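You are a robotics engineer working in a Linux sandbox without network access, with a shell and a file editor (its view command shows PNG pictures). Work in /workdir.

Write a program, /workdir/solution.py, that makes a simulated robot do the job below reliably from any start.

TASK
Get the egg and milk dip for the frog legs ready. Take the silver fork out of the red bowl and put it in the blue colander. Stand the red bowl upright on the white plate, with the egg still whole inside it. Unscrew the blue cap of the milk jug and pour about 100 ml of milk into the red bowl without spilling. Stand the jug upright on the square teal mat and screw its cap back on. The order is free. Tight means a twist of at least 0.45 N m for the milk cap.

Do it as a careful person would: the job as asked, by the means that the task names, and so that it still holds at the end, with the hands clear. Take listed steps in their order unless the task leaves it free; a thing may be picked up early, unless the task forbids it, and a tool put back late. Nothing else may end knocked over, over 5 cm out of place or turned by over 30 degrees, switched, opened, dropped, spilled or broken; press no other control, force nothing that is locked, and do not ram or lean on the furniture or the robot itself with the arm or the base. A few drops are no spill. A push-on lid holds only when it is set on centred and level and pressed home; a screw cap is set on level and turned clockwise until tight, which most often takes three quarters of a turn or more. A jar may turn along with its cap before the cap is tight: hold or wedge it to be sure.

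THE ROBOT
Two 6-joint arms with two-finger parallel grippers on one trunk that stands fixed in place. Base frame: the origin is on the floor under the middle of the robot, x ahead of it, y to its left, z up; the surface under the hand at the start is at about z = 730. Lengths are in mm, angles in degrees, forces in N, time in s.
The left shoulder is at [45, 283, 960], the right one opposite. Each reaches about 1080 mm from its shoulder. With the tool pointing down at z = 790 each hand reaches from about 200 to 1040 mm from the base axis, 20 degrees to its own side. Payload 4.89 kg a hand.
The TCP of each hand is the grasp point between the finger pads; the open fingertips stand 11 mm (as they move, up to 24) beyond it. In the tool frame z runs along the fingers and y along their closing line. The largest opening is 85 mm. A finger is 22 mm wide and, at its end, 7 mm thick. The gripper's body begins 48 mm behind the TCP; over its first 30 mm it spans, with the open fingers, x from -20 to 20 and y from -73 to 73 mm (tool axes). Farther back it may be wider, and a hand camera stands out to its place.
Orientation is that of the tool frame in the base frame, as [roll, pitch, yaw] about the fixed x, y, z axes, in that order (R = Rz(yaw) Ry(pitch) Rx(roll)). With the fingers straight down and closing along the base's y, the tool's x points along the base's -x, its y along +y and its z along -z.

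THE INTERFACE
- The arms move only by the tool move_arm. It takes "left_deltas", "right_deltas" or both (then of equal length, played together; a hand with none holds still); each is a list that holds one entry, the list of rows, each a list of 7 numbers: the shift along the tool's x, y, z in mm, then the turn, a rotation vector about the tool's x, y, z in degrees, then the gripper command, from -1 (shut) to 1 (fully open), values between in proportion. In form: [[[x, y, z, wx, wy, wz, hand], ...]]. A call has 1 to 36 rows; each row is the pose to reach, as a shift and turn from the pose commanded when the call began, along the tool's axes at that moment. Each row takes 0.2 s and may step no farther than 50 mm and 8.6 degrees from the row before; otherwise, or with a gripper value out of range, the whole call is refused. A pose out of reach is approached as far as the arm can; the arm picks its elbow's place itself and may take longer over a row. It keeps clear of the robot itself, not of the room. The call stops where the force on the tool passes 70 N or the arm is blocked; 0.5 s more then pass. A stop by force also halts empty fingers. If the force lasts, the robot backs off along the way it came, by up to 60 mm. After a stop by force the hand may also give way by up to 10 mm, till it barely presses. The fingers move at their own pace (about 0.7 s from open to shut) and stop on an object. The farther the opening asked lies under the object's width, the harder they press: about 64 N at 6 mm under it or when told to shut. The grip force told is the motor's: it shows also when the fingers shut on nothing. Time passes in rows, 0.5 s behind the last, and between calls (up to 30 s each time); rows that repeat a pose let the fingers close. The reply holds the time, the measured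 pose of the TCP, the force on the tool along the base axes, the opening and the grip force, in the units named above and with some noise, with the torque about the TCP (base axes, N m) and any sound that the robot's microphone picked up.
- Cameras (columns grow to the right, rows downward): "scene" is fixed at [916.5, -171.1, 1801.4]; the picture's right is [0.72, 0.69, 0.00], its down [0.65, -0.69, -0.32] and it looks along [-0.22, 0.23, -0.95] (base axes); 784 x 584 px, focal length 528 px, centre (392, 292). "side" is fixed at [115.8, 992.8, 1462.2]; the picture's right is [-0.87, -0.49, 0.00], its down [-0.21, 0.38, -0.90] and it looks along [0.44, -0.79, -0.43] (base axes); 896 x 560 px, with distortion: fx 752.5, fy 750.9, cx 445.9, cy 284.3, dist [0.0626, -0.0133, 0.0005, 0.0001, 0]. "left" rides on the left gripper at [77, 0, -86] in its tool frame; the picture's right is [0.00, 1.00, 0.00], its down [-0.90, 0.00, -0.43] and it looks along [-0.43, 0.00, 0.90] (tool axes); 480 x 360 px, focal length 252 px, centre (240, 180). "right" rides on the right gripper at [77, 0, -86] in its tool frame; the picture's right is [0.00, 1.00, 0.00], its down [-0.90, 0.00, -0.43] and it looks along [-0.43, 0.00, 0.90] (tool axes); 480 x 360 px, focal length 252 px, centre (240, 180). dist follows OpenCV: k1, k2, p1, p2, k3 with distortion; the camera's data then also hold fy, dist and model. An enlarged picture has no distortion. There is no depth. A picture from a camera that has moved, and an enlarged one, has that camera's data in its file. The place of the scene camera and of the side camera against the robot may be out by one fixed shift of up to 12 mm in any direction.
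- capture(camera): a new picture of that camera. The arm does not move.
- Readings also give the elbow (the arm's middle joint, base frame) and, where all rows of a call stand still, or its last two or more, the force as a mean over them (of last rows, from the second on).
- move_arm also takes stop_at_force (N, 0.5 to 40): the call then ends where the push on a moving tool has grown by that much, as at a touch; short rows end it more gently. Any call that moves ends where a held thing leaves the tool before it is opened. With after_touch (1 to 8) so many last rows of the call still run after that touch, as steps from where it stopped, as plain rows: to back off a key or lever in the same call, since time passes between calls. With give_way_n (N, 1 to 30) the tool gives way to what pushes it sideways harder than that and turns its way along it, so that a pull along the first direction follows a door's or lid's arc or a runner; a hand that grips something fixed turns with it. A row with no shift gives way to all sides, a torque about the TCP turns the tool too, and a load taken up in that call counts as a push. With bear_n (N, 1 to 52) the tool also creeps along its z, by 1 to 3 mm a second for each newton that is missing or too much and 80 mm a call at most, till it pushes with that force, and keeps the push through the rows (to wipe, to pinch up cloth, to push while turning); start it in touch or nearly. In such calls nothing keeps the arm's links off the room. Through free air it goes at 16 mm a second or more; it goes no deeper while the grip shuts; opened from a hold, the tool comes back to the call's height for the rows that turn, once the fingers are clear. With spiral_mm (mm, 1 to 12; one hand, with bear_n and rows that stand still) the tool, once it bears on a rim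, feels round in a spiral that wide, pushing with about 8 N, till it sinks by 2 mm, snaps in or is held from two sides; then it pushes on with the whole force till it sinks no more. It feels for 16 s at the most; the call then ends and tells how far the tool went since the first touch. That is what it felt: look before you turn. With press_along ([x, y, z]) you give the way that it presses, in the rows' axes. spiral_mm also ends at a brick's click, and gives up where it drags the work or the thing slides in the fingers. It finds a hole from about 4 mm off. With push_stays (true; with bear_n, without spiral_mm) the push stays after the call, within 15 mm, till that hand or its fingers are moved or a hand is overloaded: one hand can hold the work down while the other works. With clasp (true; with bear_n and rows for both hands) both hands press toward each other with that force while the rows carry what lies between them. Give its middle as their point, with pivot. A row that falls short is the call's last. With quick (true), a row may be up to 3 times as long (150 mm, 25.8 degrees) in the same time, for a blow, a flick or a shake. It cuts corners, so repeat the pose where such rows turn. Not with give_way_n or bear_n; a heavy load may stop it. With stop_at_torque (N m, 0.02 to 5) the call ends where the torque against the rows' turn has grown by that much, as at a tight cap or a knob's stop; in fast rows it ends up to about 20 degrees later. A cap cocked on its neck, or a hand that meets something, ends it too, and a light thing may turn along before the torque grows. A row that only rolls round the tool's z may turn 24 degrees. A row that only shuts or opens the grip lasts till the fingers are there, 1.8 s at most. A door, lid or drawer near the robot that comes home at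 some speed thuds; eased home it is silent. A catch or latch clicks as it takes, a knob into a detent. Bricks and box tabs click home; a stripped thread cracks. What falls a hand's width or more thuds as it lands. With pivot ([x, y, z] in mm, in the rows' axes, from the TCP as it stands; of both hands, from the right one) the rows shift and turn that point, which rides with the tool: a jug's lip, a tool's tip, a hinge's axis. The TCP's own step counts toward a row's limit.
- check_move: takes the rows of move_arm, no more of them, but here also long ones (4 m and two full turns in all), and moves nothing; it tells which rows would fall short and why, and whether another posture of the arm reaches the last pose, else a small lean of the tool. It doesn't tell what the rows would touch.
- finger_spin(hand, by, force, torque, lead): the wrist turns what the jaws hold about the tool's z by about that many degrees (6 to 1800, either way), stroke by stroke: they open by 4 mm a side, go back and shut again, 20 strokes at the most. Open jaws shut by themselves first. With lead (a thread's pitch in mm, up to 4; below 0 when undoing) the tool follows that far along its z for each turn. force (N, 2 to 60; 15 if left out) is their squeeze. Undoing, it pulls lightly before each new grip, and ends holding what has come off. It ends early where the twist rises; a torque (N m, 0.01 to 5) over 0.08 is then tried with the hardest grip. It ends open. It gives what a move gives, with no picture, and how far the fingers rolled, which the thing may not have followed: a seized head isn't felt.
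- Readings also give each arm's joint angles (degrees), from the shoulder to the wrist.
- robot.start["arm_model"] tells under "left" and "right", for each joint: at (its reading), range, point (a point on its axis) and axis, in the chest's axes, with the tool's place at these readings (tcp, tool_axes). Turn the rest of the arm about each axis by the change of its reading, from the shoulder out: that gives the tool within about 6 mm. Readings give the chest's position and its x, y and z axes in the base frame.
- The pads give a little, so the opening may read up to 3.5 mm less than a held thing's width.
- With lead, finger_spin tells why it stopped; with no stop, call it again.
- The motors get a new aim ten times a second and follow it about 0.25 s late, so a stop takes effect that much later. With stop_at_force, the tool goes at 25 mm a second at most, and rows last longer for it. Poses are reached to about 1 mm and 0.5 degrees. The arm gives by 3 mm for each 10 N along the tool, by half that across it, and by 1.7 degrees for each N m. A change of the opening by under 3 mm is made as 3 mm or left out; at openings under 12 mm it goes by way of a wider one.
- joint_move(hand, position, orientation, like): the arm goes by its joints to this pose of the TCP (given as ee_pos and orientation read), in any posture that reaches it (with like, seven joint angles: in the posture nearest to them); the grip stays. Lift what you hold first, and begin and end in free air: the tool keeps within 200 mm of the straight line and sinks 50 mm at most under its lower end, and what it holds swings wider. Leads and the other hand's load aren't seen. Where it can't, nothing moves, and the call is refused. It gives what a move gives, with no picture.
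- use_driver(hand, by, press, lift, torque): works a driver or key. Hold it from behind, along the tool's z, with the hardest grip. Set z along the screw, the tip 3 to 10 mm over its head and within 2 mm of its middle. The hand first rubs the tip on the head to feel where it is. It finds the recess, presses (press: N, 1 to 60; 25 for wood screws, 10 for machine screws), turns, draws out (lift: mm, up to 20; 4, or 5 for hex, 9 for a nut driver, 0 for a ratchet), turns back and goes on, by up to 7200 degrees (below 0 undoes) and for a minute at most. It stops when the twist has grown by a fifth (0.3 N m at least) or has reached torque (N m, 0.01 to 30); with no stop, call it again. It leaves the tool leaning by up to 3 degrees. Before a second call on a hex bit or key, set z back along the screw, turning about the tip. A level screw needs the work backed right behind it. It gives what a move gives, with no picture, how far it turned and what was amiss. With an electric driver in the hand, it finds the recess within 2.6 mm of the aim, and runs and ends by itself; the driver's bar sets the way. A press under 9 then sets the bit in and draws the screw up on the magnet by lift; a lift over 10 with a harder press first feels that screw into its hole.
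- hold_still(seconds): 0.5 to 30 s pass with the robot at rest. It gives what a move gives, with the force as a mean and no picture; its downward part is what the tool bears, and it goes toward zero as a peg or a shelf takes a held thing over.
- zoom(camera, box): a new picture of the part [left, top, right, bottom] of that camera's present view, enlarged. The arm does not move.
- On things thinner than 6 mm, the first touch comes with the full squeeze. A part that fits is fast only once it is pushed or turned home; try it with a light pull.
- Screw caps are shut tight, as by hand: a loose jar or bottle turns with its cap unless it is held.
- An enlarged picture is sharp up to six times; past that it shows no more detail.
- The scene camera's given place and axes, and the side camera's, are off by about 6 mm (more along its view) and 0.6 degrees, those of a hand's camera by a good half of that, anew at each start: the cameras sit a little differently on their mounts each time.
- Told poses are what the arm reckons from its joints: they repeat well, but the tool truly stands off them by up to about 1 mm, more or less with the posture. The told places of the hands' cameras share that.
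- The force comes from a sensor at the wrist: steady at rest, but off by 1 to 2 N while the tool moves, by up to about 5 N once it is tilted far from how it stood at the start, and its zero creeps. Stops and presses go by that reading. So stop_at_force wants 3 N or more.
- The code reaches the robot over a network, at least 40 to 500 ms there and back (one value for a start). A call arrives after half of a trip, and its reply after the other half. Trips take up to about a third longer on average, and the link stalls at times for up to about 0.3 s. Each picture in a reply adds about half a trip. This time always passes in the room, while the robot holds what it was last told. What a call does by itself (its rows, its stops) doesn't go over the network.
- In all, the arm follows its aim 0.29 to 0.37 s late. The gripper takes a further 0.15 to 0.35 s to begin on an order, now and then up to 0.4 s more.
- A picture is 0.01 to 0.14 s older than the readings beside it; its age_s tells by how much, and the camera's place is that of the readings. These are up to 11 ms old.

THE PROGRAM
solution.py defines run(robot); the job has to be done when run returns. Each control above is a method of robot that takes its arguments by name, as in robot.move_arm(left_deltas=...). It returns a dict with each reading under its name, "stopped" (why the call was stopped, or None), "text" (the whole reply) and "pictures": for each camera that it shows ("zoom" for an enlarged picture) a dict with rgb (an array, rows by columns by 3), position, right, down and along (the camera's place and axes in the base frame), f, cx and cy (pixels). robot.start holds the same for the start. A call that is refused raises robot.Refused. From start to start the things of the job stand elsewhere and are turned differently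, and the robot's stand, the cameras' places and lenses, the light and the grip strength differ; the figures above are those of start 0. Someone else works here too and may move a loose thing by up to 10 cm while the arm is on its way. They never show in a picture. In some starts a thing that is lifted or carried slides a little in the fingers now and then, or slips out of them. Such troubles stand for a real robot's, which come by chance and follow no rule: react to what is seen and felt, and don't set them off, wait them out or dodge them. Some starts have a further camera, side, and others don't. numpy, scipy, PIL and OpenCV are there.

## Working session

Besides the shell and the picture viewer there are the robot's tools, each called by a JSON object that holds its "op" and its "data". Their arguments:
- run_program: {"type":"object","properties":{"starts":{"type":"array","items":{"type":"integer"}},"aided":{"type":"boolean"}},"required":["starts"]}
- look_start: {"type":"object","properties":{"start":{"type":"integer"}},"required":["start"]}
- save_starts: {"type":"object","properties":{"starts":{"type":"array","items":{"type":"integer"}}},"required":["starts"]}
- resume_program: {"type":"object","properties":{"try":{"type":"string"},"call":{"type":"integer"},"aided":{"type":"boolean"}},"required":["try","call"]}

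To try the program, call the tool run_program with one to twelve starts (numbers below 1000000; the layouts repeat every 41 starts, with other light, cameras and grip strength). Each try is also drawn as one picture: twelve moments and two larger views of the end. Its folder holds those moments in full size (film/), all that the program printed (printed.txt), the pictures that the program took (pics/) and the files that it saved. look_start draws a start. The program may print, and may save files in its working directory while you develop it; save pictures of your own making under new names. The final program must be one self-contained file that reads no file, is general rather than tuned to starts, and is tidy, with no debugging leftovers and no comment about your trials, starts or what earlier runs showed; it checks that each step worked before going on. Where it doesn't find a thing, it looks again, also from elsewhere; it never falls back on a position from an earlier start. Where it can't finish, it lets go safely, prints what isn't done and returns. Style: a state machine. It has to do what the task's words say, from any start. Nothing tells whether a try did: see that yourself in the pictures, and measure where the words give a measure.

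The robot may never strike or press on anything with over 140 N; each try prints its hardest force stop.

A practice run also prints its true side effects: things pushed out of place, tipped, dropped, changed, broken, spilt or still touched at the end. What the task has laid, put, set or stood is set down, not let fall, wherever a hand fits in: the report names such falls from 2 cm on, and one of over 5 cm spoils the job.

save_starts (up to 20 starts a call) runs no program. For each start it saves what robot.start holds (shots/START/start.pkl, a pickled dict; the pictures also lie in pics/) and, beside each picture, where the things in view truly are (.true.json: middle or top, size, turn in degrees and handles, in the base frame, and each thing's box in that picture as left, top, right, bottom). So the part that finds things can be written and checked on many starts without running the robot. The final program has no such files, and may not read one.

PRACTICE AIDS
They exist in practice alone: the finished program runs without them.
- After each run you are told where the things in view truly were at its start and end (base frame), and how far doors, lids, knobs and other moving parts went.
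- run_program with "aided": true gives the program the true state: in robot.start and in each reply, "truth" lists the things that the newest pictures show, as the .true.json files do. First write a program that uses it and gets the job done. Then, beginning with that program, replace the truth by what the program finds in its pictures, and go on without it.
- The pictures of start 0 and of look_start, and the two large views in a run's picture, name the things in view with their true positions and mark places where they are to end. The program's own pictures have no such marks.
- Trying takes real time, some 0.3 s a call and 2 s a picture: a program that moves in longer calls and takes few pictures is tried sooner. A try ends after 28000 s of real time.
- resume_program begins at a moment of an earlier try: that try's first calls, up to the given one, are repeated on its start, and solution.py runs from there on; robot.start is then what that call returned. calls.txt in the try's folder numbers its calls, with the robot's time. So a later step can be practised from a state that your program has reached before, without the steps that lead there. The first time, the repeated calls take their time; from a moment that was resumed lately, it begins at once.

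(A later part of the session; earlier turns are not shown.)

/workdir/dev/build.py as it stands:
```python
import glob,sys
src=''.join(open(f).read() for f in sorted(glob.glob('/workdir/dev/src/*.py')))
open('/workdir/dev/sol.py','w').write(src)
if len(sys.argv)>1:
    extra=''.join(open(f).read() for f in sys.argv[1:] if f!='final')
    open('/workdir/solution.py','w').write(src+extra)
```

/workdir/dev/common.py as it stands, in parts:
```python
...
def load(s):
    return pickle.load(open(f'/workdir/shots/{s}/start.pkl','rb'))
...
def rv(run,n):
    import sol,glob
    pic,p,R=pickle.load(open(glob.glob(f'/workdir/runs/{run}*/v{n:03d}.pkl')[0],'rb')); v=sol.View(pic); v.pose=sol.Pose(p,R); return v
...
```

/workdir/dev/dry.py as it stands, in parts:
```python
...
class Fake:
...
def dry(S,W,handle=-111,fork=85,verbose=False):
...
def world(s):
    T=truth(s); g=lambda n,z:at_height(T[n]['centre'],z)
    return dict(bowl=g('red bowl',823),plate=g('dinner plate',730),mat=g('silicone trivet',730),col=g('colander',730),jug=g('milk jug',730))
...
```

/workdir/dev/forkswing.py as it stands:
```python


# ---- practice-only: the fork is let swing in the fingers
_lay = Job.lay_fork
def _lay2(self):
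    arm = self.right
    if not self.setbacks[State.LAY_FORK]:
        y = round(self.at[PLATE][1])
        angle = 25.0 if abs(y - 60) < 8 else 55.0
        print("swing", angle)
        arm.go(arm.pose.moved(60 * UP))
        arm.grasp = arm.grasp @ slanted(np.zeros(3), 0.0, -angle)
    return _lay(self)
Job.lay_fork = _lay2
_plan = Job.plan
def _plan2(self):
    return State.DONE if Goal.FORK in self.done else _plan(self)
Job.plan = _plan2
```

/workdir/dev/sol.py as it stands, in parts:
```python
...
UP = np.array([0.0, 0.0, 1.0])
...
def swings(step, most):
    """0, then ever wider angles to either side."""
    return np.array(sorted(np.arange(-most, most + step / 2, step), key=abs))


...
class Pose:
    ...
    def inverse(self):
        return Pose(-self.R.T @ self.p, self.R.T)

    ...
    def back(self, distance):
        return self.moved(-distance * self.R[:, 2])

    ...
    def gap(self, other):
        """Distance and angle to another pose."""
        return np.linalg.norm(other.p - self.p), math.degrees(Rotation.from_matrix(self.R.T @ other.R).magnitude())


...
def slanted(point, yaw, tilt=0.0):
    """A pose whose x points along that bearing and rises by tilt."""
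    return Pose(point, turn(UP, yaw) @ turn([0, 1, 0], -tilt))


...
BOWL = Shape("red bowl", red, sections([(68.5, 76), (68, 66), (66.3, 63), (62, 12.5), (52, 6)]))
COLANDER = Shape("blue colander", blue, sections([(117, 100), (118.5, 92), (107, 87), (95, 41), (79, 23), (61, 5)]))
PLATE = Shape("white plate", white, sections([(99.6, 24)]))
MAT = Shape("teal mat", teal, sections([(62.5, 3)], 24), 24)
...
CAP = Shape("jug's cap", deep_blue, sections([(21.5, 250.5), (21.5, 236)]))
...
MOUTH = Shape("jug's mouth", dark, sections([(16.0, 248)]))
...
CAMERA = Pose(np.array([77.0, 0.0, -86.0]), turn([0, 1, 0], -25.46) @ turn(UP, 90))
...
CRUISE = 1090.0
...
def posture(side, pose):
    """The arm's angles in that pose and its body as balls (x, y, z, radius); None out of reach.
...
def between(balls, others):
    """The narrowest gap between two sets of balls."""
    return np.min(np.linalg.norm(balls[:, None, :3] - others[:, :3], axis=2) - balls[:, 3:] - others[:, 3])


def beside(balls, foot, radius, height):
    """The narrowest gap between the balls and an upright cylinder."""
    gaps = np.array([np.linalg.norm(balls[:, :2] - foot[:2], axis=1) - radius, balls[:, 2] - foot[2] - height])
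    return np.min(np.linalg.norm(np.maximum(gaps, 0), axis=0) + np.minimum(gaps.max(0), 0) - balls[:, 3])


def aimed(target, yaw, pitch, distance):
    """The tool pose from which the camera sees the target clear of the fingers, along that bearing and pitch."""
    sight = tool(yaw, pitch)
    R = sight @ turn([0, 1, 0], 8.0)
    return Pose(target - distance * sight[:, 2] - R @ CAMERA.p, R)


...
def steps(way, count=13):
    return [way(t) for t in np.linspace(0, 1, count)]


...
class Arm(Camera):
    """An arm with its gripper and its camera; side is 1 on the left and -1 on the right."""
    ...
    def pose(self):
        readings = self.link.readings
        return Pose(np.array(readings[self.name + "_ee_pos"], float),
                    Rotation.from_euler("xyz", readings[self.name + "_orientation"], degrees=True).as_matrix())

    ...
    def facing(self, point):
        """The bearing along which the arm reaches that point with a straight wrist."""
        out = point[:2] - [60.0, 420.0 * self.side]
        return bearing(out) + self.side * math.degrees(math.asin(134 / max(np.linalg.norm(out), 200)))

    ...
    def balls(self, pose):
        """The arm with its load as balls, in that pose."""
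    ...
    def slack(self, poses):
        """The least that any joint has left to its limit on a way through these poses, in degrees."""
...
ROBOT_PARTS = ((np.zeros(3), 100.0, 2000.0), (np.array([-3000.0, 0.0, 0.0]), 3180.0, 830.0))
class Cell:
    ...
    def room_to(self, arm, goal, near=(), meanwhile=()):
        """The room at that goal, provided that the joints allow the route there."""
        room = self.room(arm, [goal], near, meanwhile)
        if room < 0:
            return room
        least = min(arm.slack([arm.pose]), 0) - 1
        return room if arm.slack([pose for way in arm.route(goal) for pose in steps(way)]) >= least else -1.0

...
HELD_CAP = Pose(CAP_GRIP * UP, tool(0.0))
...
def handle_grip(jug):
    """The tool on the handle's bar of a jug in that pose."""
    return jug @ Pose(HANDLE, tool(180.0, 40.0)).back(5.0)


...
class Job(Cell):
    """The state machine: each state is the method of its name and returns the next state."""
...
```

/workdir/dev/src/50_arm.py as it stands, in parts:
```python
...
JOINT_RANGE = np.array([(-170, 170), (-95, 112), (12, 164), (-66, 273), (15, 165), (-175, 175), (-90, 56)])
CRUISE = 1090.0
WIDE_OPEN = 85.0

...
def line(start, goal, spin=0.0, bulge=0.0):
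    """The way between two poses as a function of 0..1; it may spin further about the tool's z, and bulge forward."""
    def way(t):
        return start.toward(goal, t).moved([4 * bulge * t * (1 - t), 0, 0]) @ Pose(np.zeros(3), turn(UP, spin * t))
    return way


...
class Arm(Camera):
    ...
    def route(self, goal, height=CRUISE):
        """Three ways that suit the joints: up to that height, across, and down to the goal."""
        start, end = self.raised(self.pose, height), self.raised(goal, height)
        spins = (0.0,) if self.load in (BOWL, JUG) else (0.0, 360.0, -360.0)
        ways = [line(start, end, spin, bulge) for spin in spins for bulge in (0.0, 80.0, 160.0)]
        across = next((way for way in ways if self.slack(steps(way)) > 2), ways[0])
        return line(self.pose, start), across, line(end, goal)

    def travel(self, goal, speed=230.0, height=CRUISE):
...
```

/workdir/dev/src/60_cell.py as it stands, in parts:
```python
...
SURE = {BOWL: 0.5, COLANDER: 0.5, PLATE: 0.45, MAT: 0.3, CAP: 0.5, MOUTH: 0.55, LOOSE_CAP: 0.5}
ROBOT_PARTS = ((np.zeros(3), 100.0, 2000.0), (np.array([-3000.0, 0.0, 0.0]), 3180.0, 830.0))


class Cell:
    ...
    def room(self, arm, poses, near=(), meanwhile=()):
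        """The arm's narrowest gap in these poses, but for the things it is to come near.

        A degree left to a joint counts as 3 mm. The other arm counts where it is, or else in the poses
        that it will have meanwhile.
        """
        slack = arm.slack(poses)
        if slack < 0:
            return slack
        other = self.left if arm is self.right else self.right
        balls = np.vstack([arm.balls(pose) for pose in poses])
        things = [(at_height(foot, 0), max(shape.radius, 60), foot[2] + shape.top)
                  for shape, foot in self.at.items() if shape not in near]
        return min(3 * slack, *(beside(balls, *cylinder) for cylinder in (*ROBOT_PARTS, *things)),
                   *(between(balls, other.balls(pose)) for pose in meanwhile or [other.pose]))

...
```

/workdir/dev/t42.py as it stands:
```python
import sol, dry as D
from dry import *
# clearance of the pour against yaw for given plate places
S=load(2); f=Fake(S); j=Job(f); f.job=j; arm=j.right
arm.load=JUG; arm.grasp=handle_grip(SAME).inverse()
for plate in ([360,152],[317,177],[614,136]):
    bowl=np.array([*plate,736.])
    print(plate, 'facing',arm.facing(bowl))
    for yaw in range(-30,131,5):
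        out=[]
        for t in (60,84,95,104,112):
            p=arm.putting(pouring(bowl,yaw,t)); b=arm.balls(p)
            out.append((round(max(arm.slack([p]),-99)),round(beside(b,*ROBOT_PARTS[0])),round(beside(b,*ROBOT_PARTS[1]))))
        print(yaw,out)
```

```bash
cd /workdir/dev; cat > t46.py <<'EOF'
import sol, dry as D
from dry import *
from common import rv
f=Fake(load(12)); j=Job(f); f.job=j
def put(a,P):
    j.link.readings[a.name+'_ee_pos']=P.p.tolist(); j.link.readings[a.name+'_orientation']=Rotation.from_matrix(P.R).as_euler('xyz',degrees=True).tolist()
jug=slanted(np.array([427,310,734.]),-113); put(j.right,handle_grip(jug).back(75)); print(j.right.pose.p)
v=rv('035_start53',205); put(j.left,v.pose@CAMERA.inverse()); print(j.left.pose.p)
j.at={BOWL:np.array([497,95,736.]),PLATE:np.array([497,95,730.]),MAT:np.array([425,308,730.]),COLANDER:np.array([870,41,730.]),MOUTH:jug.p}
arm=j.left; arm.load=CAP; arm.grasp=HELD_CAP
point=jug.p+70*UP; yaw=arm.facing(point)
for drop in (0,10):
  for swing in swings(25,75):
    P=aimed(point,yaw+swing,50-drop,420.)
    route=[p for w in arm.route(P) for p in steps(w)]
    print(drop,swing,P.p.round(),'room',round(max(j.room_to(arm,P),-999)),'other on route',round(min(between(arm.balls(p),j.right.balls(j.right.pose)) for p in route)),'trunk',round(min(beside(arm.balls(p),*ROBOT_PARTS[0]) for p in route)),None if posture(1,P) is None else posture(1,P)[0].round())
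EOF
python3 t46.py
```

```text
[383.5180508  207.5629471  967.42300877]
[ 357.775107    509.17536609 1065.56978948]
0 0.0 [ 268.  299. 1094.] room -6 other on route 3 trunk -86 [ -4. -66. 139. 105.  90.  -0.  62.]
0 -25.0 [ 279.  368. 1094.] room -999 other on route -45 trunk -81 None
0 25.0 [ 288.  233. 1094.] room 46 other on route 51 trunk -58 [ 36. -36. 130. 110. 119.  61.  29.]
0 -50.0 [ 317.  425. 1094.] room -46 other on route 83 trunk -46 [ -74.  -52.  126.   57.   63. -124.   44.]
0 50.0 [ 333.  182. 1094.] room -6 other on route -6 trunk -46 [ 40. -16. 115.  97. 122.  95.  20.]
0 -75.0 [ 376.  461. 1094.] room 30 other on route 128 trunk 30 [ -55.  -28.  118.   70.   65. -131.   25.]
0 75.0 [ 396.  154. 1094.] room -23 other on route -39 trunk -128 [ 36.  -0.  99.  84. 119. 119.  16.]
10 0.0 [ 220.  296. 1062.] room -30 other on route -29 trunk -49 [  5. -83. 148. 107.  96.   6.  86.]
10 -25.0 [ 234.  385. 1062.] room -999 other on route -29 trunk -29 None
10 25.0 [ 246.  210. 1062.] room 12 other on route 43 trunk 1 [ 54. -32. 135. 110. 132.  80.  27.]
10 -50.0 [ 284.  459. 1062.] room -7 other on route 29 trunk -15 [ -99.  -51.  130.   43.   67. -152.   44.]
10 50.0 [ 305.  143. 1062.] room -44 other on route -44 trunk -69 [ 52.  -8. 115.  93. 130. 111.  18.]
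10 -75.0 [ 360.  506. 1062.] room 73 other on route 132 trunk 95 [ -67.  -21.  120.   65.   63. -146.   23.]
10 75.0 [ 387.  107. 1062.] room -47 other on route -47 trunk -50 [ 44.   9.  94.  78. 124. 131.  14.]
```

```bash
cd /workdir/dev; cat > t47.py <<'EOF'
import sys, sol, dry as D, inspect
from dry import *
t0=Arm.travel
def travel(self,goal,speed=230.0,height=CRUISE):
    if max(self.pose.gap(goal))>=3:
        j=self.link.robot.job; other=j.left if self is j.right else j.right
        route=[p for w in self.route(goal,height) for p in steps(w)]
        B=np.vstack([self.balls(p) for p in route])
        g=dict(trunk=beside(B,*ROBOT_PARTS[0]),other=between(B,other.balls(other.pose)),slack=self.slack(route))
        if min(g.values())<0: print(s,self.name,[f.function for f in inspect.stack()[1:4]],{k:round(max(v,-999)) for k,v in g.items()},flush=True)
    t0(self,goal,speed,height)
Arm.travel=travel
for s in range(int(sys.argv[1]),41,2):
    D.rng=np.random.default_rng(s); W=world(s); W['o']=W['jug']-[856,282,730]; D.dry(load(s),W)
EOF
python3 t47.py 0 > /tmp/a.txt & python3 t47.py 1 > /tmp/b.txt; wait; sort -n /tmp/a.txt /tmp/b.txt
```

```text
1 left ['pour', 'wrapd', 'run'] {'trunk': 0, 'other': 97, 'slack': 13}
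2 left ['locate', 'stand_bowl', 'wrapd'] {'trunk': -11, 'other': 42, 'slack': 17}
2 left ['pour', 'wrapd', 'run'] {'trunk': -6, 'other': 118, 'slack': 28}
2 left ['pour', 'wrapd', 'run'] {'trunk': -6, 'other': 123, 'slack': 28}
2 left ['stand_bowl', 'wrapd', 'run'] {'trunk': -9, 'other': 40, 'slack': 17}
9 left ['mat_under', 'check_jug_on_mat', 'stand_jug'] {'trunk': -35, 'other': 192, 'slack': 16}
9 left ['mat_under', 'return_jug', 'wrapd'] {'trunk': -13, 'other': 122, 'slack': 27}
11 left ['mat_under', 'return_jug', 'wrapd'] {'trunk': -1, 'other': 125, 'slack': 29}
13 left ['pour', 'wrapd', 'run'] {'trunk': -3, 'other': 147, 'slack': 9}
13 left ['pour', 'wrapd', 'run'] {'trunk': -3, 'other': 164, 'slack': 9}
15 left ['mat_under', 'return_jug', 'wrapd'] {'trunk': -3, 'other': 108, 'slack': 6}
20 left ['pour', 'wrapd', 'run'] {'trunk': -4, 'other': 118, 'slack': 7}
20 left ['pour', 'wrapd', 'run'] {'trunk': -5, 'other': 101, 'slack': 7}
21 left ['pour', 'wrapd', 'run'] {'trunk': -1, 'other': 166, 'slack': 12}
21 left ['pour', 'wrapd', 'run'] {'trunk': 0, 'other': 149, 'slack': 12}
27 left ['mat_under', 'return_jug', 'wrapd'] {'trunk': -4, 'other': 113, 'slack': 8}
38 left ['mat_under', 'return_jug', 'wrapd'] {'trunk': -10, 'other': 125, 'slack': 27}
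39 left ['pour', 'wrapd', 'run'] {'trunk': -5, 'other': 151, 'slack': 7}
39 left ['pour', 'wrapd', 'run'] {'trunk': -5, 'other': 167, 'slack': 7}
```

```bash
cd /workdir/dev; python3 - <<'EOF'
def rep(p,a,b,n=1):
    s=open('src/'+p).read(); assert s.count(a)==n,(p,a,s.count(a)); open('src/'+p,'w').write(s.replace(a,b))
rep('50_arm.py','''CRUISE = 1090.0
''','''TRUNK = (np.zeros(3), 100.0, 2000.0)
BASE = (np.array([-3000.0, 0.0, 0.0]), 3180.0, 830.0)
CRUISE = 1090.0
''')
rep('60_cell.py','''ROBOT_PARTS = ((np.zeros(3), 100.0, 2000.0), (np.array([-3000.0, 0.0, 0.0]), 3180.0, 830.0))
''','')
rep('60_cell.py','(*ROBOT_PARTS, *things)','(TRUNK, BASE, *things)')
rep('50_arm.py','''        """Three ways that suit the joints: up to that height, across, and down to the goal."""''','''        """Three ways that suit the joints and pass the trunk: up to that height, across, and down to the goal."""''')
rep('50_arm.py','''        across = next((way for way in ways if self.slack(steps(way)) > 2), ways[0])
        return line(self.pose, start), across, line(end, goal)
''','''        ways = [way for way in ways if self.slack(steps(way)) > 2] or ways[:1]
        clear = (way for way in ways if all(beside(self.balls(pose), *TRUNK) > -15 for pose in steps(way)))
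        return line(self.pose, start), next(clear, ways[0]), line(end, goal)
''')
EOF
python3 build.py; sed -i 's/ROBOT_PARTS\[0\]/TRUNK/g; s/ROBOT_PARTS\[1\]/BASE/g' t41.py t42.py t46.py t47.py; python3 t46.py; time python3 t47.py 9 | head -3
```

```text
[383.5180508  207.5629471  967.42300877]
[ 357.775107    509.17536609 1065.56978948]
0 0.0 [ 268.  299. 1094.] room -6 other on route 3 trunk -86 [ -4. -66. 139. 105.  90.  -0.  62.]
0 -25.0 [ 279.  368. 1094.] room -999 other on route -45 trunk -81 None
0 25.0 [ 288.  233. 1094.] room 46 other on route 51 trunk 26 [ 36. -36. 130. 110. 119.  61.  29.]
0 -50.0 [ 317.  425. 1094.] room -46 other on route 83 trunk -46 [ -74.  -52.  126.   57.   63. -124.   44.]
0 50.0 [ 333.  182. 1094.] room -6 other on route -6 trunk 26 [ 40. -16. 115.  97. 122.  95.  20.]
0 -75.0 [ 376.  461. 1094.] room 30 other on route 128 trunk 30 [ -55.  -28.  118.   70.   65. -131.   25.]
0 75.0 [ 396.  154. 1094.] room -23 other on route -23 trunk 30 [ 36.  -0.  99.  84. 119. 119.  16.]
10 0.0 [ 220.  296. 1062.] room -30 other on route -29 trunk -49 [  5. -83. 148. 107.  96.   6.  86.]
10 -25.0 [ 234.  385. 1062.] room -999 other on route -29 trunk -29 None
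10 25.0 [ 246.  210. 1062.] room 12 other on route 43 trunk 1 [ 54. -32. 135. 110. 132.  80.  27.]
10 -50.0 [ 284.  459. 1062.] room -7 other on route 29 trunk -8 [ -99.  -51.  130.   43.   67. -152.   44.]
10 50.0 [ 305.  143. 1062.] room -44 other on route -44 trunk -69 [ 52.  -8. 115.  93. 130. 111.  18.]
10 -75.0 [ 360.  506. 1062.] room 73 other on route 132 trunk 95 [ -67.  -21.  120.   65.   63. -146.   23.]
10 75.0 [ 387.  107. 1062.] room -47 other on route -47 trunk 20 [ 44.   9.  94.  78. 124. 131.  14.]
9 left ['mat_under', 'return_jug', 'wrapd'] {'trunk': -13, 'other': 122, 'slack': 27}
11 left ['mat_under', 'return_jug', 'wrapd'] {'trunk': -1, 'other': 125, 'slack': 29}
13 left ['pour', 'wrapd', 'run'] {'trunk': -3, 'other': 164, 'slack': 9}Traceback (most recent call last):
  File "/workdir/dev/t47.py", line 14, in <module>
    D.rng=np.random.default_rng(s); W=world(s); W['o']=W['jug']-[856,282,730]; D.dry(load(s),W)
                                                                               ~~~~~^^^^^^^^^^^
  File "/workdir/dev/dry.py", line 59, in dry
    j.run(); return f
    ~~~~~^^
  File "/workdir/dev/sol.py", line 1050, in run
    state = getattr(self, state.name.lower())()
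  File "/workdir/dev/dry.py", line 56, in wrapd
    f.state=n; return m()
                      ~^^
  File "/workdir/dev/sol.py", line 1373, in pour
    watcher.travel(watcher.rest)
    ~~~~~~~~~~~~~~^^^^^^^^^^^^^^
  File "/workdir/dev/t47.py", line 10, in travel
    if min(g.values())<0: print(s,self.name,[f.function for f in inspect.stack()[1:4]],{k:round(max(v,-999)) for k,v in g.items()},flush=True)
                          ~~~~~^^^^^^^^^^^^^^^^^^^^^^^^^^^^^^^^^^^^^^^^^^^^^^^^^^^^^^^^^^^^^^^^^^^^^^^^^^^^^^^^^^^^^^^^^^^^^^^^^^^^^^^^^^^^^^^
BrokenPipeError: [Errno 32] Broken pipe
Exception ignored on flushing sys.stdout:
BrokenPipeError: [Errno 32] Broken pipe

real	0m28.838s
user	0m28.469s
sys	0m0.388s
```

```bash
cd /workdir/dev; sed -i 's/else 55.0/else 40.0/' forkswing.py; python3 build.py dbg.py forkswing.py; (python3 dry.py s21 > /tmp/d21.txt 2>&1 &) ; echo
```

```text
(no output)
```

{"op": "run_program", "data": {"starts": [42,25]}}

```text
start 42: the program ran to its end; ended at 218 s after 100 calls; force stops 0; side effects: none; picture: runs/036_start42/film.png
truly, at the start (base frame, mm): fork middle [894.0, -295.0, 877.0], turned 85.0 degrees; colander middle [870.0, -9.0, 780.0], turned -90.0 degrees; red bowl middle [907.0, -320.0, 861.0], turned -90.0 degrees; dinner plate middle [416.0, 60.0, 742.0], turned -12.0 degrees; milk jug middle [906.0, 182.0, 854.0], turned -66.0 degrees; silicone trivet middle [662.0, 110.0, 732.0], turned -80.0 degrees; dial middle [560.0, 350.0, 778.0], turned to 0.0 degrees (shut 0.0, open 355.0); milk cap middle [906.0, 182.0, 973.0], turned -66.0 degrees; kitchen timer middle [560.0, 350.0, 747.0], turned -90.0 degrees
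truly, at the end (base frame, mm): fork middle [864.0, -11.0, 763.0], turned -164.0 degrees; colander middle [878.0, -6.0, 780.0], turned -89.0 degrees; red bowl middle [415.0, 60.0, 775.0], turned -93.0 degrees; dinner plate middle [416.0, 60.0, 742.0], turned -12.0 degrees; milk jug middle [906.0, 182.0, 854.0], turned -66.0 degrees; silicone trivet middle [662.0, 110.0, 732.0], turned -80.0 degrees; tongs middle [335.0, -465.0, 745.0], turned -90.0 degrees; hot plate plug middle [550.0, -712.0, 812.0], turned 180.0 degrees
truly, parts that move: dial turns from 0 (shut) to 355 (open) degrees: 0 at the start, 0 to 0 on the way, 0 at the end; kitchen scale tare button slides from 0 (shut) to 2 (open) mm: -0 at the start, -0 to -0 on the way, -0 at the end; heat knob turns from 0 (shut) to 240 (open) degrees: 0 at the start, 0 to 0 on the way, 0 at the end
swing 25.0
Not done: the jug on the mat, the milk in the bowl, the cap tight again

start 25: the program ran to its end; ended at 226 s after 102 calls; force stops 0; side effects: none; picture: runs/036_start25/film.png
truly, at the start (base frame, mm): fork middle [845.0, -195.0, 877.0], turned 85.0 degrees; colander middle [820.0, 91.0, 780.0], turned -90.0 degrees; red bowl middle [857.0, -220.0, 861.0], turned -90.0 degrees; dinner plate middle [386.0, -44.0, 742.0], turned -100.0 degrees; milk jug middle [856.0, 282.0, 854.0], turned -66.0 degrees; silicone trivet middle [518.0, 222.0, 732.0], turned 11.0 degrees; milk cap middle [856.0, 282.0, 973.0], turned -66.0 degrees
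truly, at the end (base frame, mm): fork middle [820.0, 88.0, 763.0], turned 105.0 degrees; colander middle [824.0, 74.0, 780.0], turned -89.0 degrees; red bowl middle [386.0, -45.0, 775.0], turned -86.0 degrees; dinner plate middle [386.0, -44.0, 742.0], turned -100.0 degrees; milk jug middle [856.0, 282.0, 854.0], turned -66.0 degrees; silicone trivet middle [518.0, 222.0, 732.0], turned 11.0 degrees; hot plate plug middle [500.0, -612.0, 812.0], turned -180.0 degrees; dial middle [510.0, 450.0, 778.0], turned to 0.0 degrees (shut 0.0, open 355.0); kitchen scale tare button middle [484.0, 565.0, 749.0], slid to -0.0 (shut 0.0, open 2.0)
truly, parts that move: dial turns from 0 (shut) to 355 (open) degrees: 0 at the start, 0 to 0 on the way, 0 at the end; kitchen scale tare button slides from 0 (shut) to 2 (open) mm: -0 at the start, -0 to -0 on the way, -0 at the end; heat knob turns from 0 (shut) to 240 (open) degrees: 0 at the start, 0 to 0 on the way, 0 at the end
swing 40.0
Not done: the jug on the mat, the milk in the bowl, the cap tight again
```

```bash
cd /workdir/dev; cat /tmp/d21.txt; pgrep -f dry.py; python3 build.py final; awk 'length>120{print FILENAME":"FNR": "$0}' src/*.py; tail -3 ../solution.py
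```

```text
seed 21 start 20 None  171 382 {} ['POUR: no pose leaves the arm room', 'POUR: no pose leaves the arm room', 'POUR: no pose leaves the arm room', 'POUR: no pose leaves the arm room', 'POUR: no pose leaves the arm room', 'Not done: the jug on the mat, the milk in the bowl, the cap tight again']
seed 21 start 37 None  265 500 {'slack': (-2, 'LAY_FORK', 'right')} []

def run(robot):
    Job(robot).run()
```

{"op": "run_program", "data": {"starts": [54,55,56,57,58,59,60,61,62,63,64,65]}}

```text
start 54: the program ran to its end; ended at 677 s after 304 calls; force stops 0; side effects: none; picture: runs/037_start54/film.png
truly, at the start (base frame, mm): fork middle [895.0, -245.0, 877.0], turned 85.0 degrees; colander middle [870.0, 41.0, 780.0], turned -90.0 degrees; red bowl middle [907.0, -270.0, 861.0], turned -90.0 degrees; dinner plate middle [369.0, -60.0, 742.0], turned -3.0 degrees; milk jug middle [906.0, 232.0, 854.0], turned -66.0 degrees; silicone trivet middle [511.0, 136.0, 732.0], turned -37.0 degrees; hot plate plug middle [550.0, -662.0, 812.0], turned -180.0 degrees; tongs middle [335.0, -415.0, 745.0], turned -90.0 degrees; dial middle [560.0, 400.0, 778.0], turned to 0.0 degrees (shut 0.0, open 355.0)
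truly, at the end (base frame, mm): fork middle [858.0, 40.0, 764.0], turned -166.0 degrees; colander middle [870.0, 41.0, 780.0], turned -90.0 degrees; red bowl middle [369.0, -61.0, 775.0], turned -89.0 degrees; dinner plate middle [369.0, -60.0, 742.0], turned -4.0 degrees; milk jug middle [517.0, 132.0, 858.0], turned -100.0 degrees; silicone trivet middle [512.0, 136.0, 732.0], turned -37.0 degrees; hot plate plug middle [550.0, -662.0, 812.0], turned -180.0 degrees; tongs middle [335.0, -415.0, 745.0], turned -90.0 degrees
truly, parts that move: dial turns from 0 (shut) to 355 (open) degrees: 0 at the start, 0 to 0 on the way, 0 at the end; kitchen scale tare button slides from 0 (shut) to 2 (open) mm: -0 at the start, -0 to -0 on the way, -0 at the end; heat knob turns from 0 (shut) to 240 (open) degrees: 0 at the start, 0 to 0 on the way, 0 at the end
TAKE_JUG: the milk jug slipped out of the fingers
STAND_JUG: the milk jug slipped out of the fingers
Poured about 107 ml.
RETURN_JUG: the right arm fell short by 8 mm and 1 degrees
RETURN_JUG: the right arm fell short by 8 mm and 0 degrees
RETURN_JUG: the milk jug slipped out of the fingers
RECOVER: the right arm fell short by 19 mm and 1 degrees
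The dip is ready.

start 55: the program ran to its end; ended at 539 s after 247 calls; force stops 0; side effects: none; picture: runs/037_start55/film.png
truly, at the start (base frame, mm): fork middle [895.0, -345.0, 877.0], turned 85.0 degrees; colander middle [870.0, -59.0, 780.0], turned -90.0 degrees; red bowl middle [907.0, -370.0, 861.0], turned -90.0 degrees; dinner plate middle [493.0, -281.0, 742.0], turned 92.0 degrees; milk jug middle [906.0, 132.0, 854.0], turned -66.0 degrees; silicone trivet middle [534.0, -67.0, 732.0], turned 67.0 degrees; dial middle [560.0, 300.0, 778.0], turned to 0.0 degrees (shut 0.0, open 355.0); milk cap middle [906.0, 132.0, 973.0], turned -66.0 degrees
truly, at the end (base frame, mm): fork middle [860.0, -56.0, 762.0], turned -165.0 degrees; colander middle [868.0, -58.0, 780.0], turned -91.0 degrees; red bowl middle [493.0, -280.0, 775.0], turned -92.0 degrees; dinner plate middle [493.0, -281.0, 742.0], turned 91.0 degrees; milk jug middle [534.0, -72.0, 858.0], turned -118.0 degrees; silicone trivet middle [534.0, -68.0, 732.0], turned 67.0 degrees; tongs middle [335.0, -515.0, 745.0], turned -90.0 degrees
truly, parts that move: dial turns from 0 (shut) to 355 (open) degrees: 0 at the start, 0 to 0 on the way, 0 at the end; heat knob turns from 0 (shut) to 240 (open) degrees: 0 at the start, 0 to 0 on the way, 0 at the end
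Poured about 100 ml.
The dip is ready.

start 56: the program ran to its end; ended at 521 s after 251 calls; force stops 0; side effects: none; picture: runs/037_start56/film.png
truly, at the start (base frame, mm): fork middle [944.0, -245.0, 877.0], turned 85.0 degrees; colander middle [920.0, 41.0, 780.0], turned -90.0 degrees; red bowl middle [957.0, -270.0, 861.0], turned -90.0 degrees; dinner plate middle [562.0, -64.0, 742.0], turned 0.0 degrees; milk jug middle [956.0, 232.0, 854.0], turned -66.0 degrees; silicone trivet middle [412.0, 141.0, 732.0], turned 4.0 degrees; dial middle [610.0, 400.0, 778.0], turned to 0.0 degrees (shut 0.0, open 355.0)
truly, at the end (base frame, mm): fork middle [912.0, 40.0, 762.0], turned -165.0 degrees; colander middle [919.0, 40.0, 780.0], turned -89.0 degrees; red bowl middle [561.0, -65.0, 775.0], turned -90.0 degrees; dinner plate middle [562.0, -64.0, 742.0], turned 0.0 degrees; milk jug middle [408.0, 134.0, 858.0], turned -76.0 degrees; silicone trivet middle [411.0, 141.0, 732.0], turned 5.0 degrees; milk cap middle [408.0, 134.0, 977.0], turned -170.0 degrees; tongs middle [385.0, -415.0, 745.0], turned -90.0 degrees
truly, parts that move: dial turns from 0 (shut) to 355 (open) degrees: 0 at the start, 0 to 0 on the way, 0 at the end; kitchen scale tare button slides from 0 (shut) to 2 (open) mm: -0 at the start, -0 to -0 on the way, -0 at the end; heat knob turns from 0 (shut) to 240 (open) degrees: 0 at the start, 0 to 0 on the way, 0 at the end
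Poured about 96 ml.
The dip is ready.

start 57: the program ran to its end; ended at 521 s after 252 calls; force stops 0; side effects: none; picture: runs/037_start57/film.png
truly, at the start (base frame, mm): fork middle [844.0, -245.0, 877.0], turned 85.0 degrees; colander middle [820.0, 41.0, 780.0], turned -90.0 degrees; red bowl middle [857.0, -270.0, 861.0], turned -90.0 degrees; dinner plate middle [474.0, -348.0, 742.0], turned -2.0 degrees; milk jug middle [856.0, 232.0, 854.0], turned -66.0 degrees; silicone trivet middle [373.0, 155.0, 732.0], turned 98.0 degrees
truly, at the end (base frame, mm): fork middle [812.0, 42.0, 762.0], turned -166.0 degrees; colander middle [819.0, 40.0, 780.0], turned -90.0 degrees; red bowl middle [473.0, -349.0, 775.0], turned -89.0 degrees; dinner plate middle [474.0, -348.0, 742.0], turned -2.0 degrees; milk jug middle [378.0, 149.0, 858.0], turned -75.0 degrees; silicone trivet middle [373.0, 154.0, 732.0], turned 98.0 degrees; hot plate plug middle [500.0, -662.0, 812.0], turned 180.0 degrees; milk cap middle [378.0, 149.0, 977.0], turned -165.0 degrees; dial middle [510.0, 400.0, 778.0], turned to 0.0 degrees (shut 0.0, open 355.0); kitchen scale tare button middle [484.0, 515.0, 749.0], slid to -0.0 (shut 0.0, open 2.0); tongs middle [285.0, -415.0, 745.0], turned -90.0 degrees
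truly, parts that move: dial turns from 0 (shut) to 355 (open) degrees: 0 at the start, 0 to 0 on the way, 0 at the end; kitchen scale tare button slides from 0 (shut) to 2 (open) mm: -0 at the start, -0 to -0 on the way, -0 at the end; heat knob turns from 0 (shut) to 240 (open) degrees: 0 at the start, 0 to 0 on the way, 0 at the end
Poured about 101 ml.
The dip is ready.

start 58: the program ran to its end; ended at 536 s after 240 calls; force stops 0; side effects: none; picture: runs/037_start58/film.png
truly, at the start (base frame, mm): fork middle [844.0, -245.0, 877.0], turned 85.0 degrees; colander middle [820.0, 41.0, 780.0], turned -90.0 degrees; red bowl middle [857.0, -270.0, 861.0], turned -90.0 degrees; dinner plate middle [458.0, -256.0, 742.0], turned 86.0 degrees; milk jug middle [856.0, 232.0, 854.0], turned -66.0 degrees; silicone trivet middle [494.0, 245.0, 732.0], turned -104.0 degrees; milk cap middle [856.0, 232.0, 973.0], turned -66.0 degrees
truly, at the end (base frame, mm): fork middle [811.0, 41.0, 762.0], turned -166.0 degrees; colander middle [818.0, 40.0, 780.0], turned -90.0 degrees; red bowl middle [458.0, -257.0, 775.0], turned -89.0 degrees; dinner plate middle [458.0, -256.0, 742.0], turned 86.0 degrees; milk jug middle [488.0, 240.0, 858.0], turned -88.0 degrees; silicone trivet middle [493.0, 245.0, 732.0], turned -104.0 degrees; milk cap middle [488.0, 240.0, 977.0], turned -179.0 degrees; hot plate plug middle [500.0, -662.0, 812.0], turned 180.0 degrees; dial middle [510.0, 400.0, 778.0], turned to 0.0 degrees (shut 0.0, open 355.0); kitchen scale tare button middle [484.0, 515.0, 749.0], slid to -0.0 (shut 0.0, open 2.0); tongs middle [285.0, -415.0, 745.0], turned -90.0 degrees
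truly, parts that move: dial turns from 0 (shut) to 355 (open) degrees: 0 at the start, 0 to 0 on the way, 0 at the end; kitchen scale tare button slides from 0 (shut) to 2 (open) mm: -0 at the start, -0 to -0 on the way, -0 at the end; heat knob turns from 0 (shut) to 240 (open) degrees: 0 at the start, 0 to 0 on the way, 0 at the end
Poured about 100 ml.
The dip is ready.

start 59: the program ran to its end; ended at 629 s after 271 calls; force stops 0; side effects: none; picture: runs/037_start59/film.png
truly, at the start (base frame, mm): fork middle [845.0, -195.0, 877.0], turned 85.0 degrees; colander middle [820.0, 91.0, 780.0], turned -90.0 degrees; red bowl middle [857.0, -220.0, 861.0], turned -90.0 degrees; dinner plate middle [461.0, -89.0, 742.0], turned 15.0 degrees; milk jug middle [856.0, 282.0, 854.0], turned -66.0 degrees; silicone trivet middle [680.0, 433.0, 732.0], turned -2.0 degrees; milk cap middle [856.0, 282.0, 973.0], turned -66.0 degrees
truly, at the end (base frame, mm): fork middle [814.0, 92.0, 762.0], turned -164.0 degrees; colander middle [819.0, 91.0, 780.0], turned -89.0 degrees; red bowl middle [461.0, -89.0, 775.0], turned -86.0 degrees; dinner plate middle [461.0, -89.0, 742.0], turned 15.0 degrees; milk jug middle [687.0, 430.0, 858.0], turned -95.0 degrees; silicone trivet middle [680.0, 433.0, 732.0], turned -2.0 degrees; milk cap middle [687.0, 430.0, 977.0], turned 174.0 degrees; hot plate plug middle [500.0, -612.0, 812.0], turned -180.0 degrees; dial middle [510.0, 450.0, 778.0], turned to 0.0 degrees (shut 0.0, open 355.0); kitchen scale tare button middle [484.0, 565.0, 749.0], slid to -0.0 (shut 0.0, open 2.0)
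truly, parts that move: dial turns from 0 (shut) to 355 (open) degrees: 0 at the start, 0 to 0 on the way, 0 at the end; kitchen scale tare button slides from 0 (shut) to 2 (open) mm: -0 at the start, -0 to -0 on the way, -0 at the end; heat knob turns from 0 (shut) to 240 (open) degrees: 0 at the start, 0 to 0 on the way, 0 at the end
STAND_JUG: the milk jug slipped out of the fingers
Poured about 92 ml.
The dip is ready.

start 60: the program ran to its end; ended at 497 s after 244 calls; force stops 0; side effects: none; picture: runs/037_start60/film.png
truly, at the start (base frame, mm): fork middle [844.0, -245.0, 877.0], turned 85.0 degrees; colander middle [820.0, 41.0, 780.0], turned -90.0 degrees; red bowl middle [857.0, -270.0, 861.0], turned -90.0 degrees; dinner plate middle [543.0, 78.0, 742.0], turned 7.0 degrees; milk jug middle [856.0, 232.0, 854.0], turned -66.0 degrees; silicone trivet middle [402.0, 285.0, 732.0], turned -173.0 degrees; milk cap middle [856.0, 232.0, 973.0], turned -66.0 degrees; dial middle [510.0, 400.0, 778.0], turned to 0.0 degrees (shut 0.0, open 355.0); standing whisk middle [715.0, 534.0, 851.0], turned -90.0 degrees; paper towel roll middle [838.0, 477.0, 880.0], turned -90.0 degrees; kitchen timer middle [510.0, 400.0, 747.0], turned -90.0 degrees; kitchen scale tare button middle [484.0, 515.0, 749.0], slid to -0.0 (shut 0.0, open 2.0)
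truly, at the end (base frame, mm): fork middle [810.0, 40.0, 763.0], turned -165.0 degrees; colander middle [818.0, 40.0, 780.0], turned -89.0 degrees; red bowl middle [542.0, 76.0, 775.0], turned -90.0 degrees; dinner plate middle [543.0, 78.0, 742.0], turned 7.0 degrees; milk jug middle [399.0, 277.0, 858.0], turned -67.0 degrees; silicone trivet middle [402.0, 285.0, 732.0], turned -173.0 degrees; milk cap middle [399.0, 277.0, 977.0], turned -159.0 degrees; hot plate plug middle [500.0, -662.0, 812.0], turned 180.0 degrees; dial middle [510.0, 400.0, 778.0], turned to 0.0 degrees (shut 0.0, open 355.0); kitchen scale tare button middle [484.0, 515.0, 749.0], slid to -0.0 (shut 0.0, open 2.0); tongs middle [285.0, -415.0, 745.0], turned -90.0 degrees
truly, parts that move: dial turns from 0 (shut) to 355 (open) degrees: 0 at the start, 0 to 0 on the way, 0 at the end; kitchen scale tare button slides from 0 (shut) to 2 (open) mm: -0 at the start, -0 to -0 on the way, -0 at the end; heat knob turns from 0 (shut) to 240 (open) degrees: 0 at the start, 0 to 0 on the way, 0 at the end
Poured about 98 ml.
The dip is ready.

start 61: the program ran to its end; ended at 586 s after 246 calls; force stops 0; side effects: none; picture: runs/037_start61/film.png
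truly, at the start (base frame, mm): fork middle [845.0, -195.0, 877.0], turned 85.0 degrees; colander middle [820.0, 91.0, 780.0], turned -90.0 degrees; red bowl middle [857.0, -220.0, 861.0], turned -90.0 degrees; dinner plate middle [328.0, 0.0, 742.0], turned 84.0 degrees; milk jug middle [856.0, 282.0, 854.0], turned -66.0 degrees; silicone trivet middle [513.0, 274.0, 732.0], turned 139.0 degrees; milk cap middle [856.0, 282.0, 973.0], turned -66.0 degrees
truly, at the end (base frame, mm): fork middle [812.0, 90.0, 761.0], turned -164.0 degrees; colander middle [818.0, 89.0, 780.0], turned -88.0 degrees; red bowl middle [328.0, -1.0, 775.0], turned -27.0 degrees; dinner plate middle [328.0, 0.0, 742.0], turned 84.0 degrees; milk jug middle [512.0, 269.0, 858.0], turned -74.0 degrees; silicone trivet middle [513.0, 274.0, 732.0], turned 139.0 degrees; milk cap middle [512.0, 269.0, 977.0], turned -178.0 degrees; hot plate plug middle [500.0, -612.0, 812.0], turned -180.0 degrees; dial middle [510.0, 450.0, 778.0], turned to 0.0 degrees (shut 0.0, open 355.0); kitchen scale tare button middle [484.0, 565.0, 749.0], slid to -0.0 (shut 0.0, open 2.0)
truly, parts that move: dial turns from 0 (shut) to 355 (open) degrees: 0 at the start, 0 to 0 on the way, 0 at the end; kitchen scale tare button slides from 0 (shut) to 2 (open) mm: -0 at the start, -0 to -0 on the way, -0 at the end; heat knob turns from 0 (shut) to 240 (open) degrees: 0 at the start, 0 to 0 on the way, 0 at the end
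Poured about 92 ml.
The dip is ready.

start 62: the program ran to its end; ended at 562 s after 238 calls; force stops 0; side effects: none; picture: runs/037_start62/film.png
truly, at the start (base frame, mm): fork middle [844.0, -295.0, 877.0], turned 85.0 degrees; colander middle [820.0, -9.0, 780.0], turned -90.0 degrees; red bowl middle [857.0, -320.0, 861.0], turned -90.0 degrees; dinner plate middle [372.0, -88.0, 742.0], turned 30.0 degrees; milk jug middle [856.0, 182.0, 854.0], turned -66.0 degrees; silicone trivet middle [705.0, 204.0, 732.0], turned 0.0 degrees
truly, at the end (base frame, mm): fork middle [812.0, -9.0, 761.0], turned -165.0 degrees; colander middle [817.0, -10.0, 780.0], turned -89.0 degrees; red bowl middle [375.0, -84.0, 775.0], turned -92.0 degrees; dinner plate middle [372.0, -88.0, 742.0], turned 30.0 degrees; milk jug middle [706.0, 200.0, 858.0], turned -104.0 degrees; silicone trivet middle [705.0, 204.0, 732.0], turned 0.0 degrees; hot plate plug middle [500.0, -712.0, 812.0], turned 180.0 degrees; tongs middle [285.0, -465.0, 745.0], turned -90.0 degrees; kitchen scale tare button middle [484.0, 465.0, 749.0], slid to -0.0 (shut 0.0, open 2.0)
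truly, parts that move: kitchen scale tare button slides from 0 (shut) to 2 (open) mm: -0 at the start, -0 to -0 on the way, -0 at the end; dial turns from 0 (shut) to 355 (open) degrees: 0 at the start, 0 to 0 on the way, 0 at the end; heat knob turns from 0 (shut) to 240 (open) degrees: 0 at the start, 0 to 0 on the way, 0 at the end
Poured about 96 ml.
The dip is ready.

start 63: the program ran to its end; ended at 524 s after 260 calls; force stops 0; side effects: none; picture: runs/037_start63/film.png
truly, at the start (base frame, mm): fork middle [944.0, -195.0, 877.0], turned 85.0 degrees; colander middle [920.0, 91.0, 780.0], turned -90.0 degrees; red bowl middle [957.0, -220.0, 861.0], turned -90.0 degrees; dinner plate middle [550.0, -208.0, 742.0], turned -2.0 degrees; milk jug middle [956.0, 282.0, 854.0], turned -66.0 degrees; silicone trivet middle [693.0, 159.0, 732.0], turned 175.0 degrees
truly, at the end (base frame, mm): fork middle [914.0, 91.0, 761.0], turned -164.0 degrees; colander middle [918.0, 91.0, 780.0], turned -89.0 degrees; red bowl middle [549.0, -208.0, 775.0], turned -87.0 degrees; dinner plate middle [550.0, -208.0, 742.0], turned -2.0 degrees; milk jug middle [691.0, 158.0, 858.0], turned -101.0 degrees; silicone trivet middle [693.0, 159.0, 732.0], turned 175.0 degrees; hot plate plug middle [600.0, -612.0, 812.0], turned 180.0 degrees
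truly, parts that move: dial turns from 0 (shut) to 355 (open) degrees: 0 at the start, 0 to 0 on the way, 0 at the end; heat knob turns from 0 (shut) to 240 (open) degrees: 0 at the start, 0 to 0 on the way, 0 at the end
Poured about 104 ml.
The dip is ready.

start 64: the program ran to its end; ended at 526 s after 255 calls; force stops 0; side effects: none; picture: runs/037_start64/film.png
truly, at the start (base frame, mm): fork middle [844.0, -345.0, 877.0], turned 85.0 degrees; colander middle [820.0, -59.0, 780.0], turned -90.0 degrees; red bowl middle [857.0, -370.0, 861.0], turned -90.0 degrees; dinner plate middle [465.0, -248.0, 742.0], turned 170.0 degrees; milk jug middle [856.0, 132.0, 854.0], turned -66.0 degrees; silicone trivet middle [424.0, 9.0, 732.0], turned 99.0 degrees; milk cap middle [856.0, 132.0, 973.0], turned -66.0 degrees; dial middle [510.0, 300.0, 778.0], turned to 0.0 degrees (shut 0.0, open 355.0)
truly, at the end (base frame, mm): fork middle [816.0, -59.0, 761.0], turned -165.0 degrees; colander middle [818.0, -60.0, 780.0], turned -89.0 degrees; red bowl middle [464.0, -248.0, 775.0], turned -93.0 degrees; dinner plate middle [465.0, -248.0, 742.0], turned 170.0 degrees; milk jug middle [425.0, 6.0, 858.0], turned -102.0 degrees; silicone trivet middle [424.0, 8.0, 732.0], turned 99.0 degrees; tongs middle [285.0, -515.0, 745.0], turned -90.0 degrees
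truly, parts that move: dial turns from 0 (shut) to 355 (open) degrees: 0 at the start, 0 to 0 on the way, 0 at the end; heat knob turns from 0 (shut) to 240 (open) degrees: 0 at the start, 0 to 0 on the way, 0 at the end; kitchen scale tare button slides from 0 (shut) to 2 (open) mm: -0 at the start, -0 to -0 on the way, -0 at the end
Poured about 96 ml.
The dip is ready.

start 65: the program ran to its end; ended at 498 s after 251 calls; force stops 0; side effects: none; picture: runs/037_start65/film.png
truly, at the start (base frame, mm): fork middle [844.0, -245.0, 877.0], turned 85.0 degrees; colander middle [820.0, 41.0, 780.0], turned -90.0 degrees; red bowl middle [857.0, -270.0, 861.0], turned -90.0 degrees; dinner plate middle [402.0, -122.0, 742.0], turned -65.0 degrees; milk jug middle [856.0, 232.0, 854.0], turned -66.0 degrees; silicone trivet middle [359.0, 139.0, 732.0], turned 19.0 degrees; milk cap middle [856.0, 232.0, 973.0], turned -66.0 degrees; heat knob middle [585.0, -440.0, 772.0], turned to 0.0 degrees (shut 0.0, open 240.0); cast iron skillet middle [857.0, -229.0, 844.0], turned 73.0 degrees; dial middle [510.0, 400.0, 778.0], turned to 0.0 degrees (shut 0.0, open 355.0)
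truly, at the end (base frame, mm): fork middle [811.0, 39.0, 763.0], turned -165.0 degrees; colander middle [819.0, 40.0, 780.0], turned -89.0 degrees; red bowl middle [402.0, -122.0, 775.0], turned -90.0 degrees; dinner plate middle [402.0, -122.0, 742.0], turned -65.0 degrees; milk jug middle [365.0, 137.0, 858.0], turned -77.0 degrees; silicone trivet middle [359.0, 139.0, 732.0], turned 20.0 degrees; hot plate plug middle [500.0, -662.0, 812.0], turned 180.0 degrees; milk cap middle [365.0, 137.0, 977.0], turned -168.0 degrees; dial middle [510.0, 400.0, 778.0], turned to 0.0 degrees (shut 0.0, open 355.0); kitchen scale tare button middle [484.0, 515.0, 749.0], slid to -0.0 (shut 0.0, open 2.0); tongs middle [285.0, -415.0, 745.0], turned -90.0 degrees
truly, parts that move: heat knob turns from 0 (shut) to 240 (open) degrees: 0 at the start, 0 to 0 on the way, 0 at the end; dial turns from 0 (shut) to 355 (open) degrees: 0 at the start, 0 to 0 on the way, 0 at the end; kitchen scale tare button slides from 0 (shut) to 2 (open) mm: -0 at the start, -0 to -0 on the way, -0 at the end
Poured about 104 ml.
The dip is ready.
```

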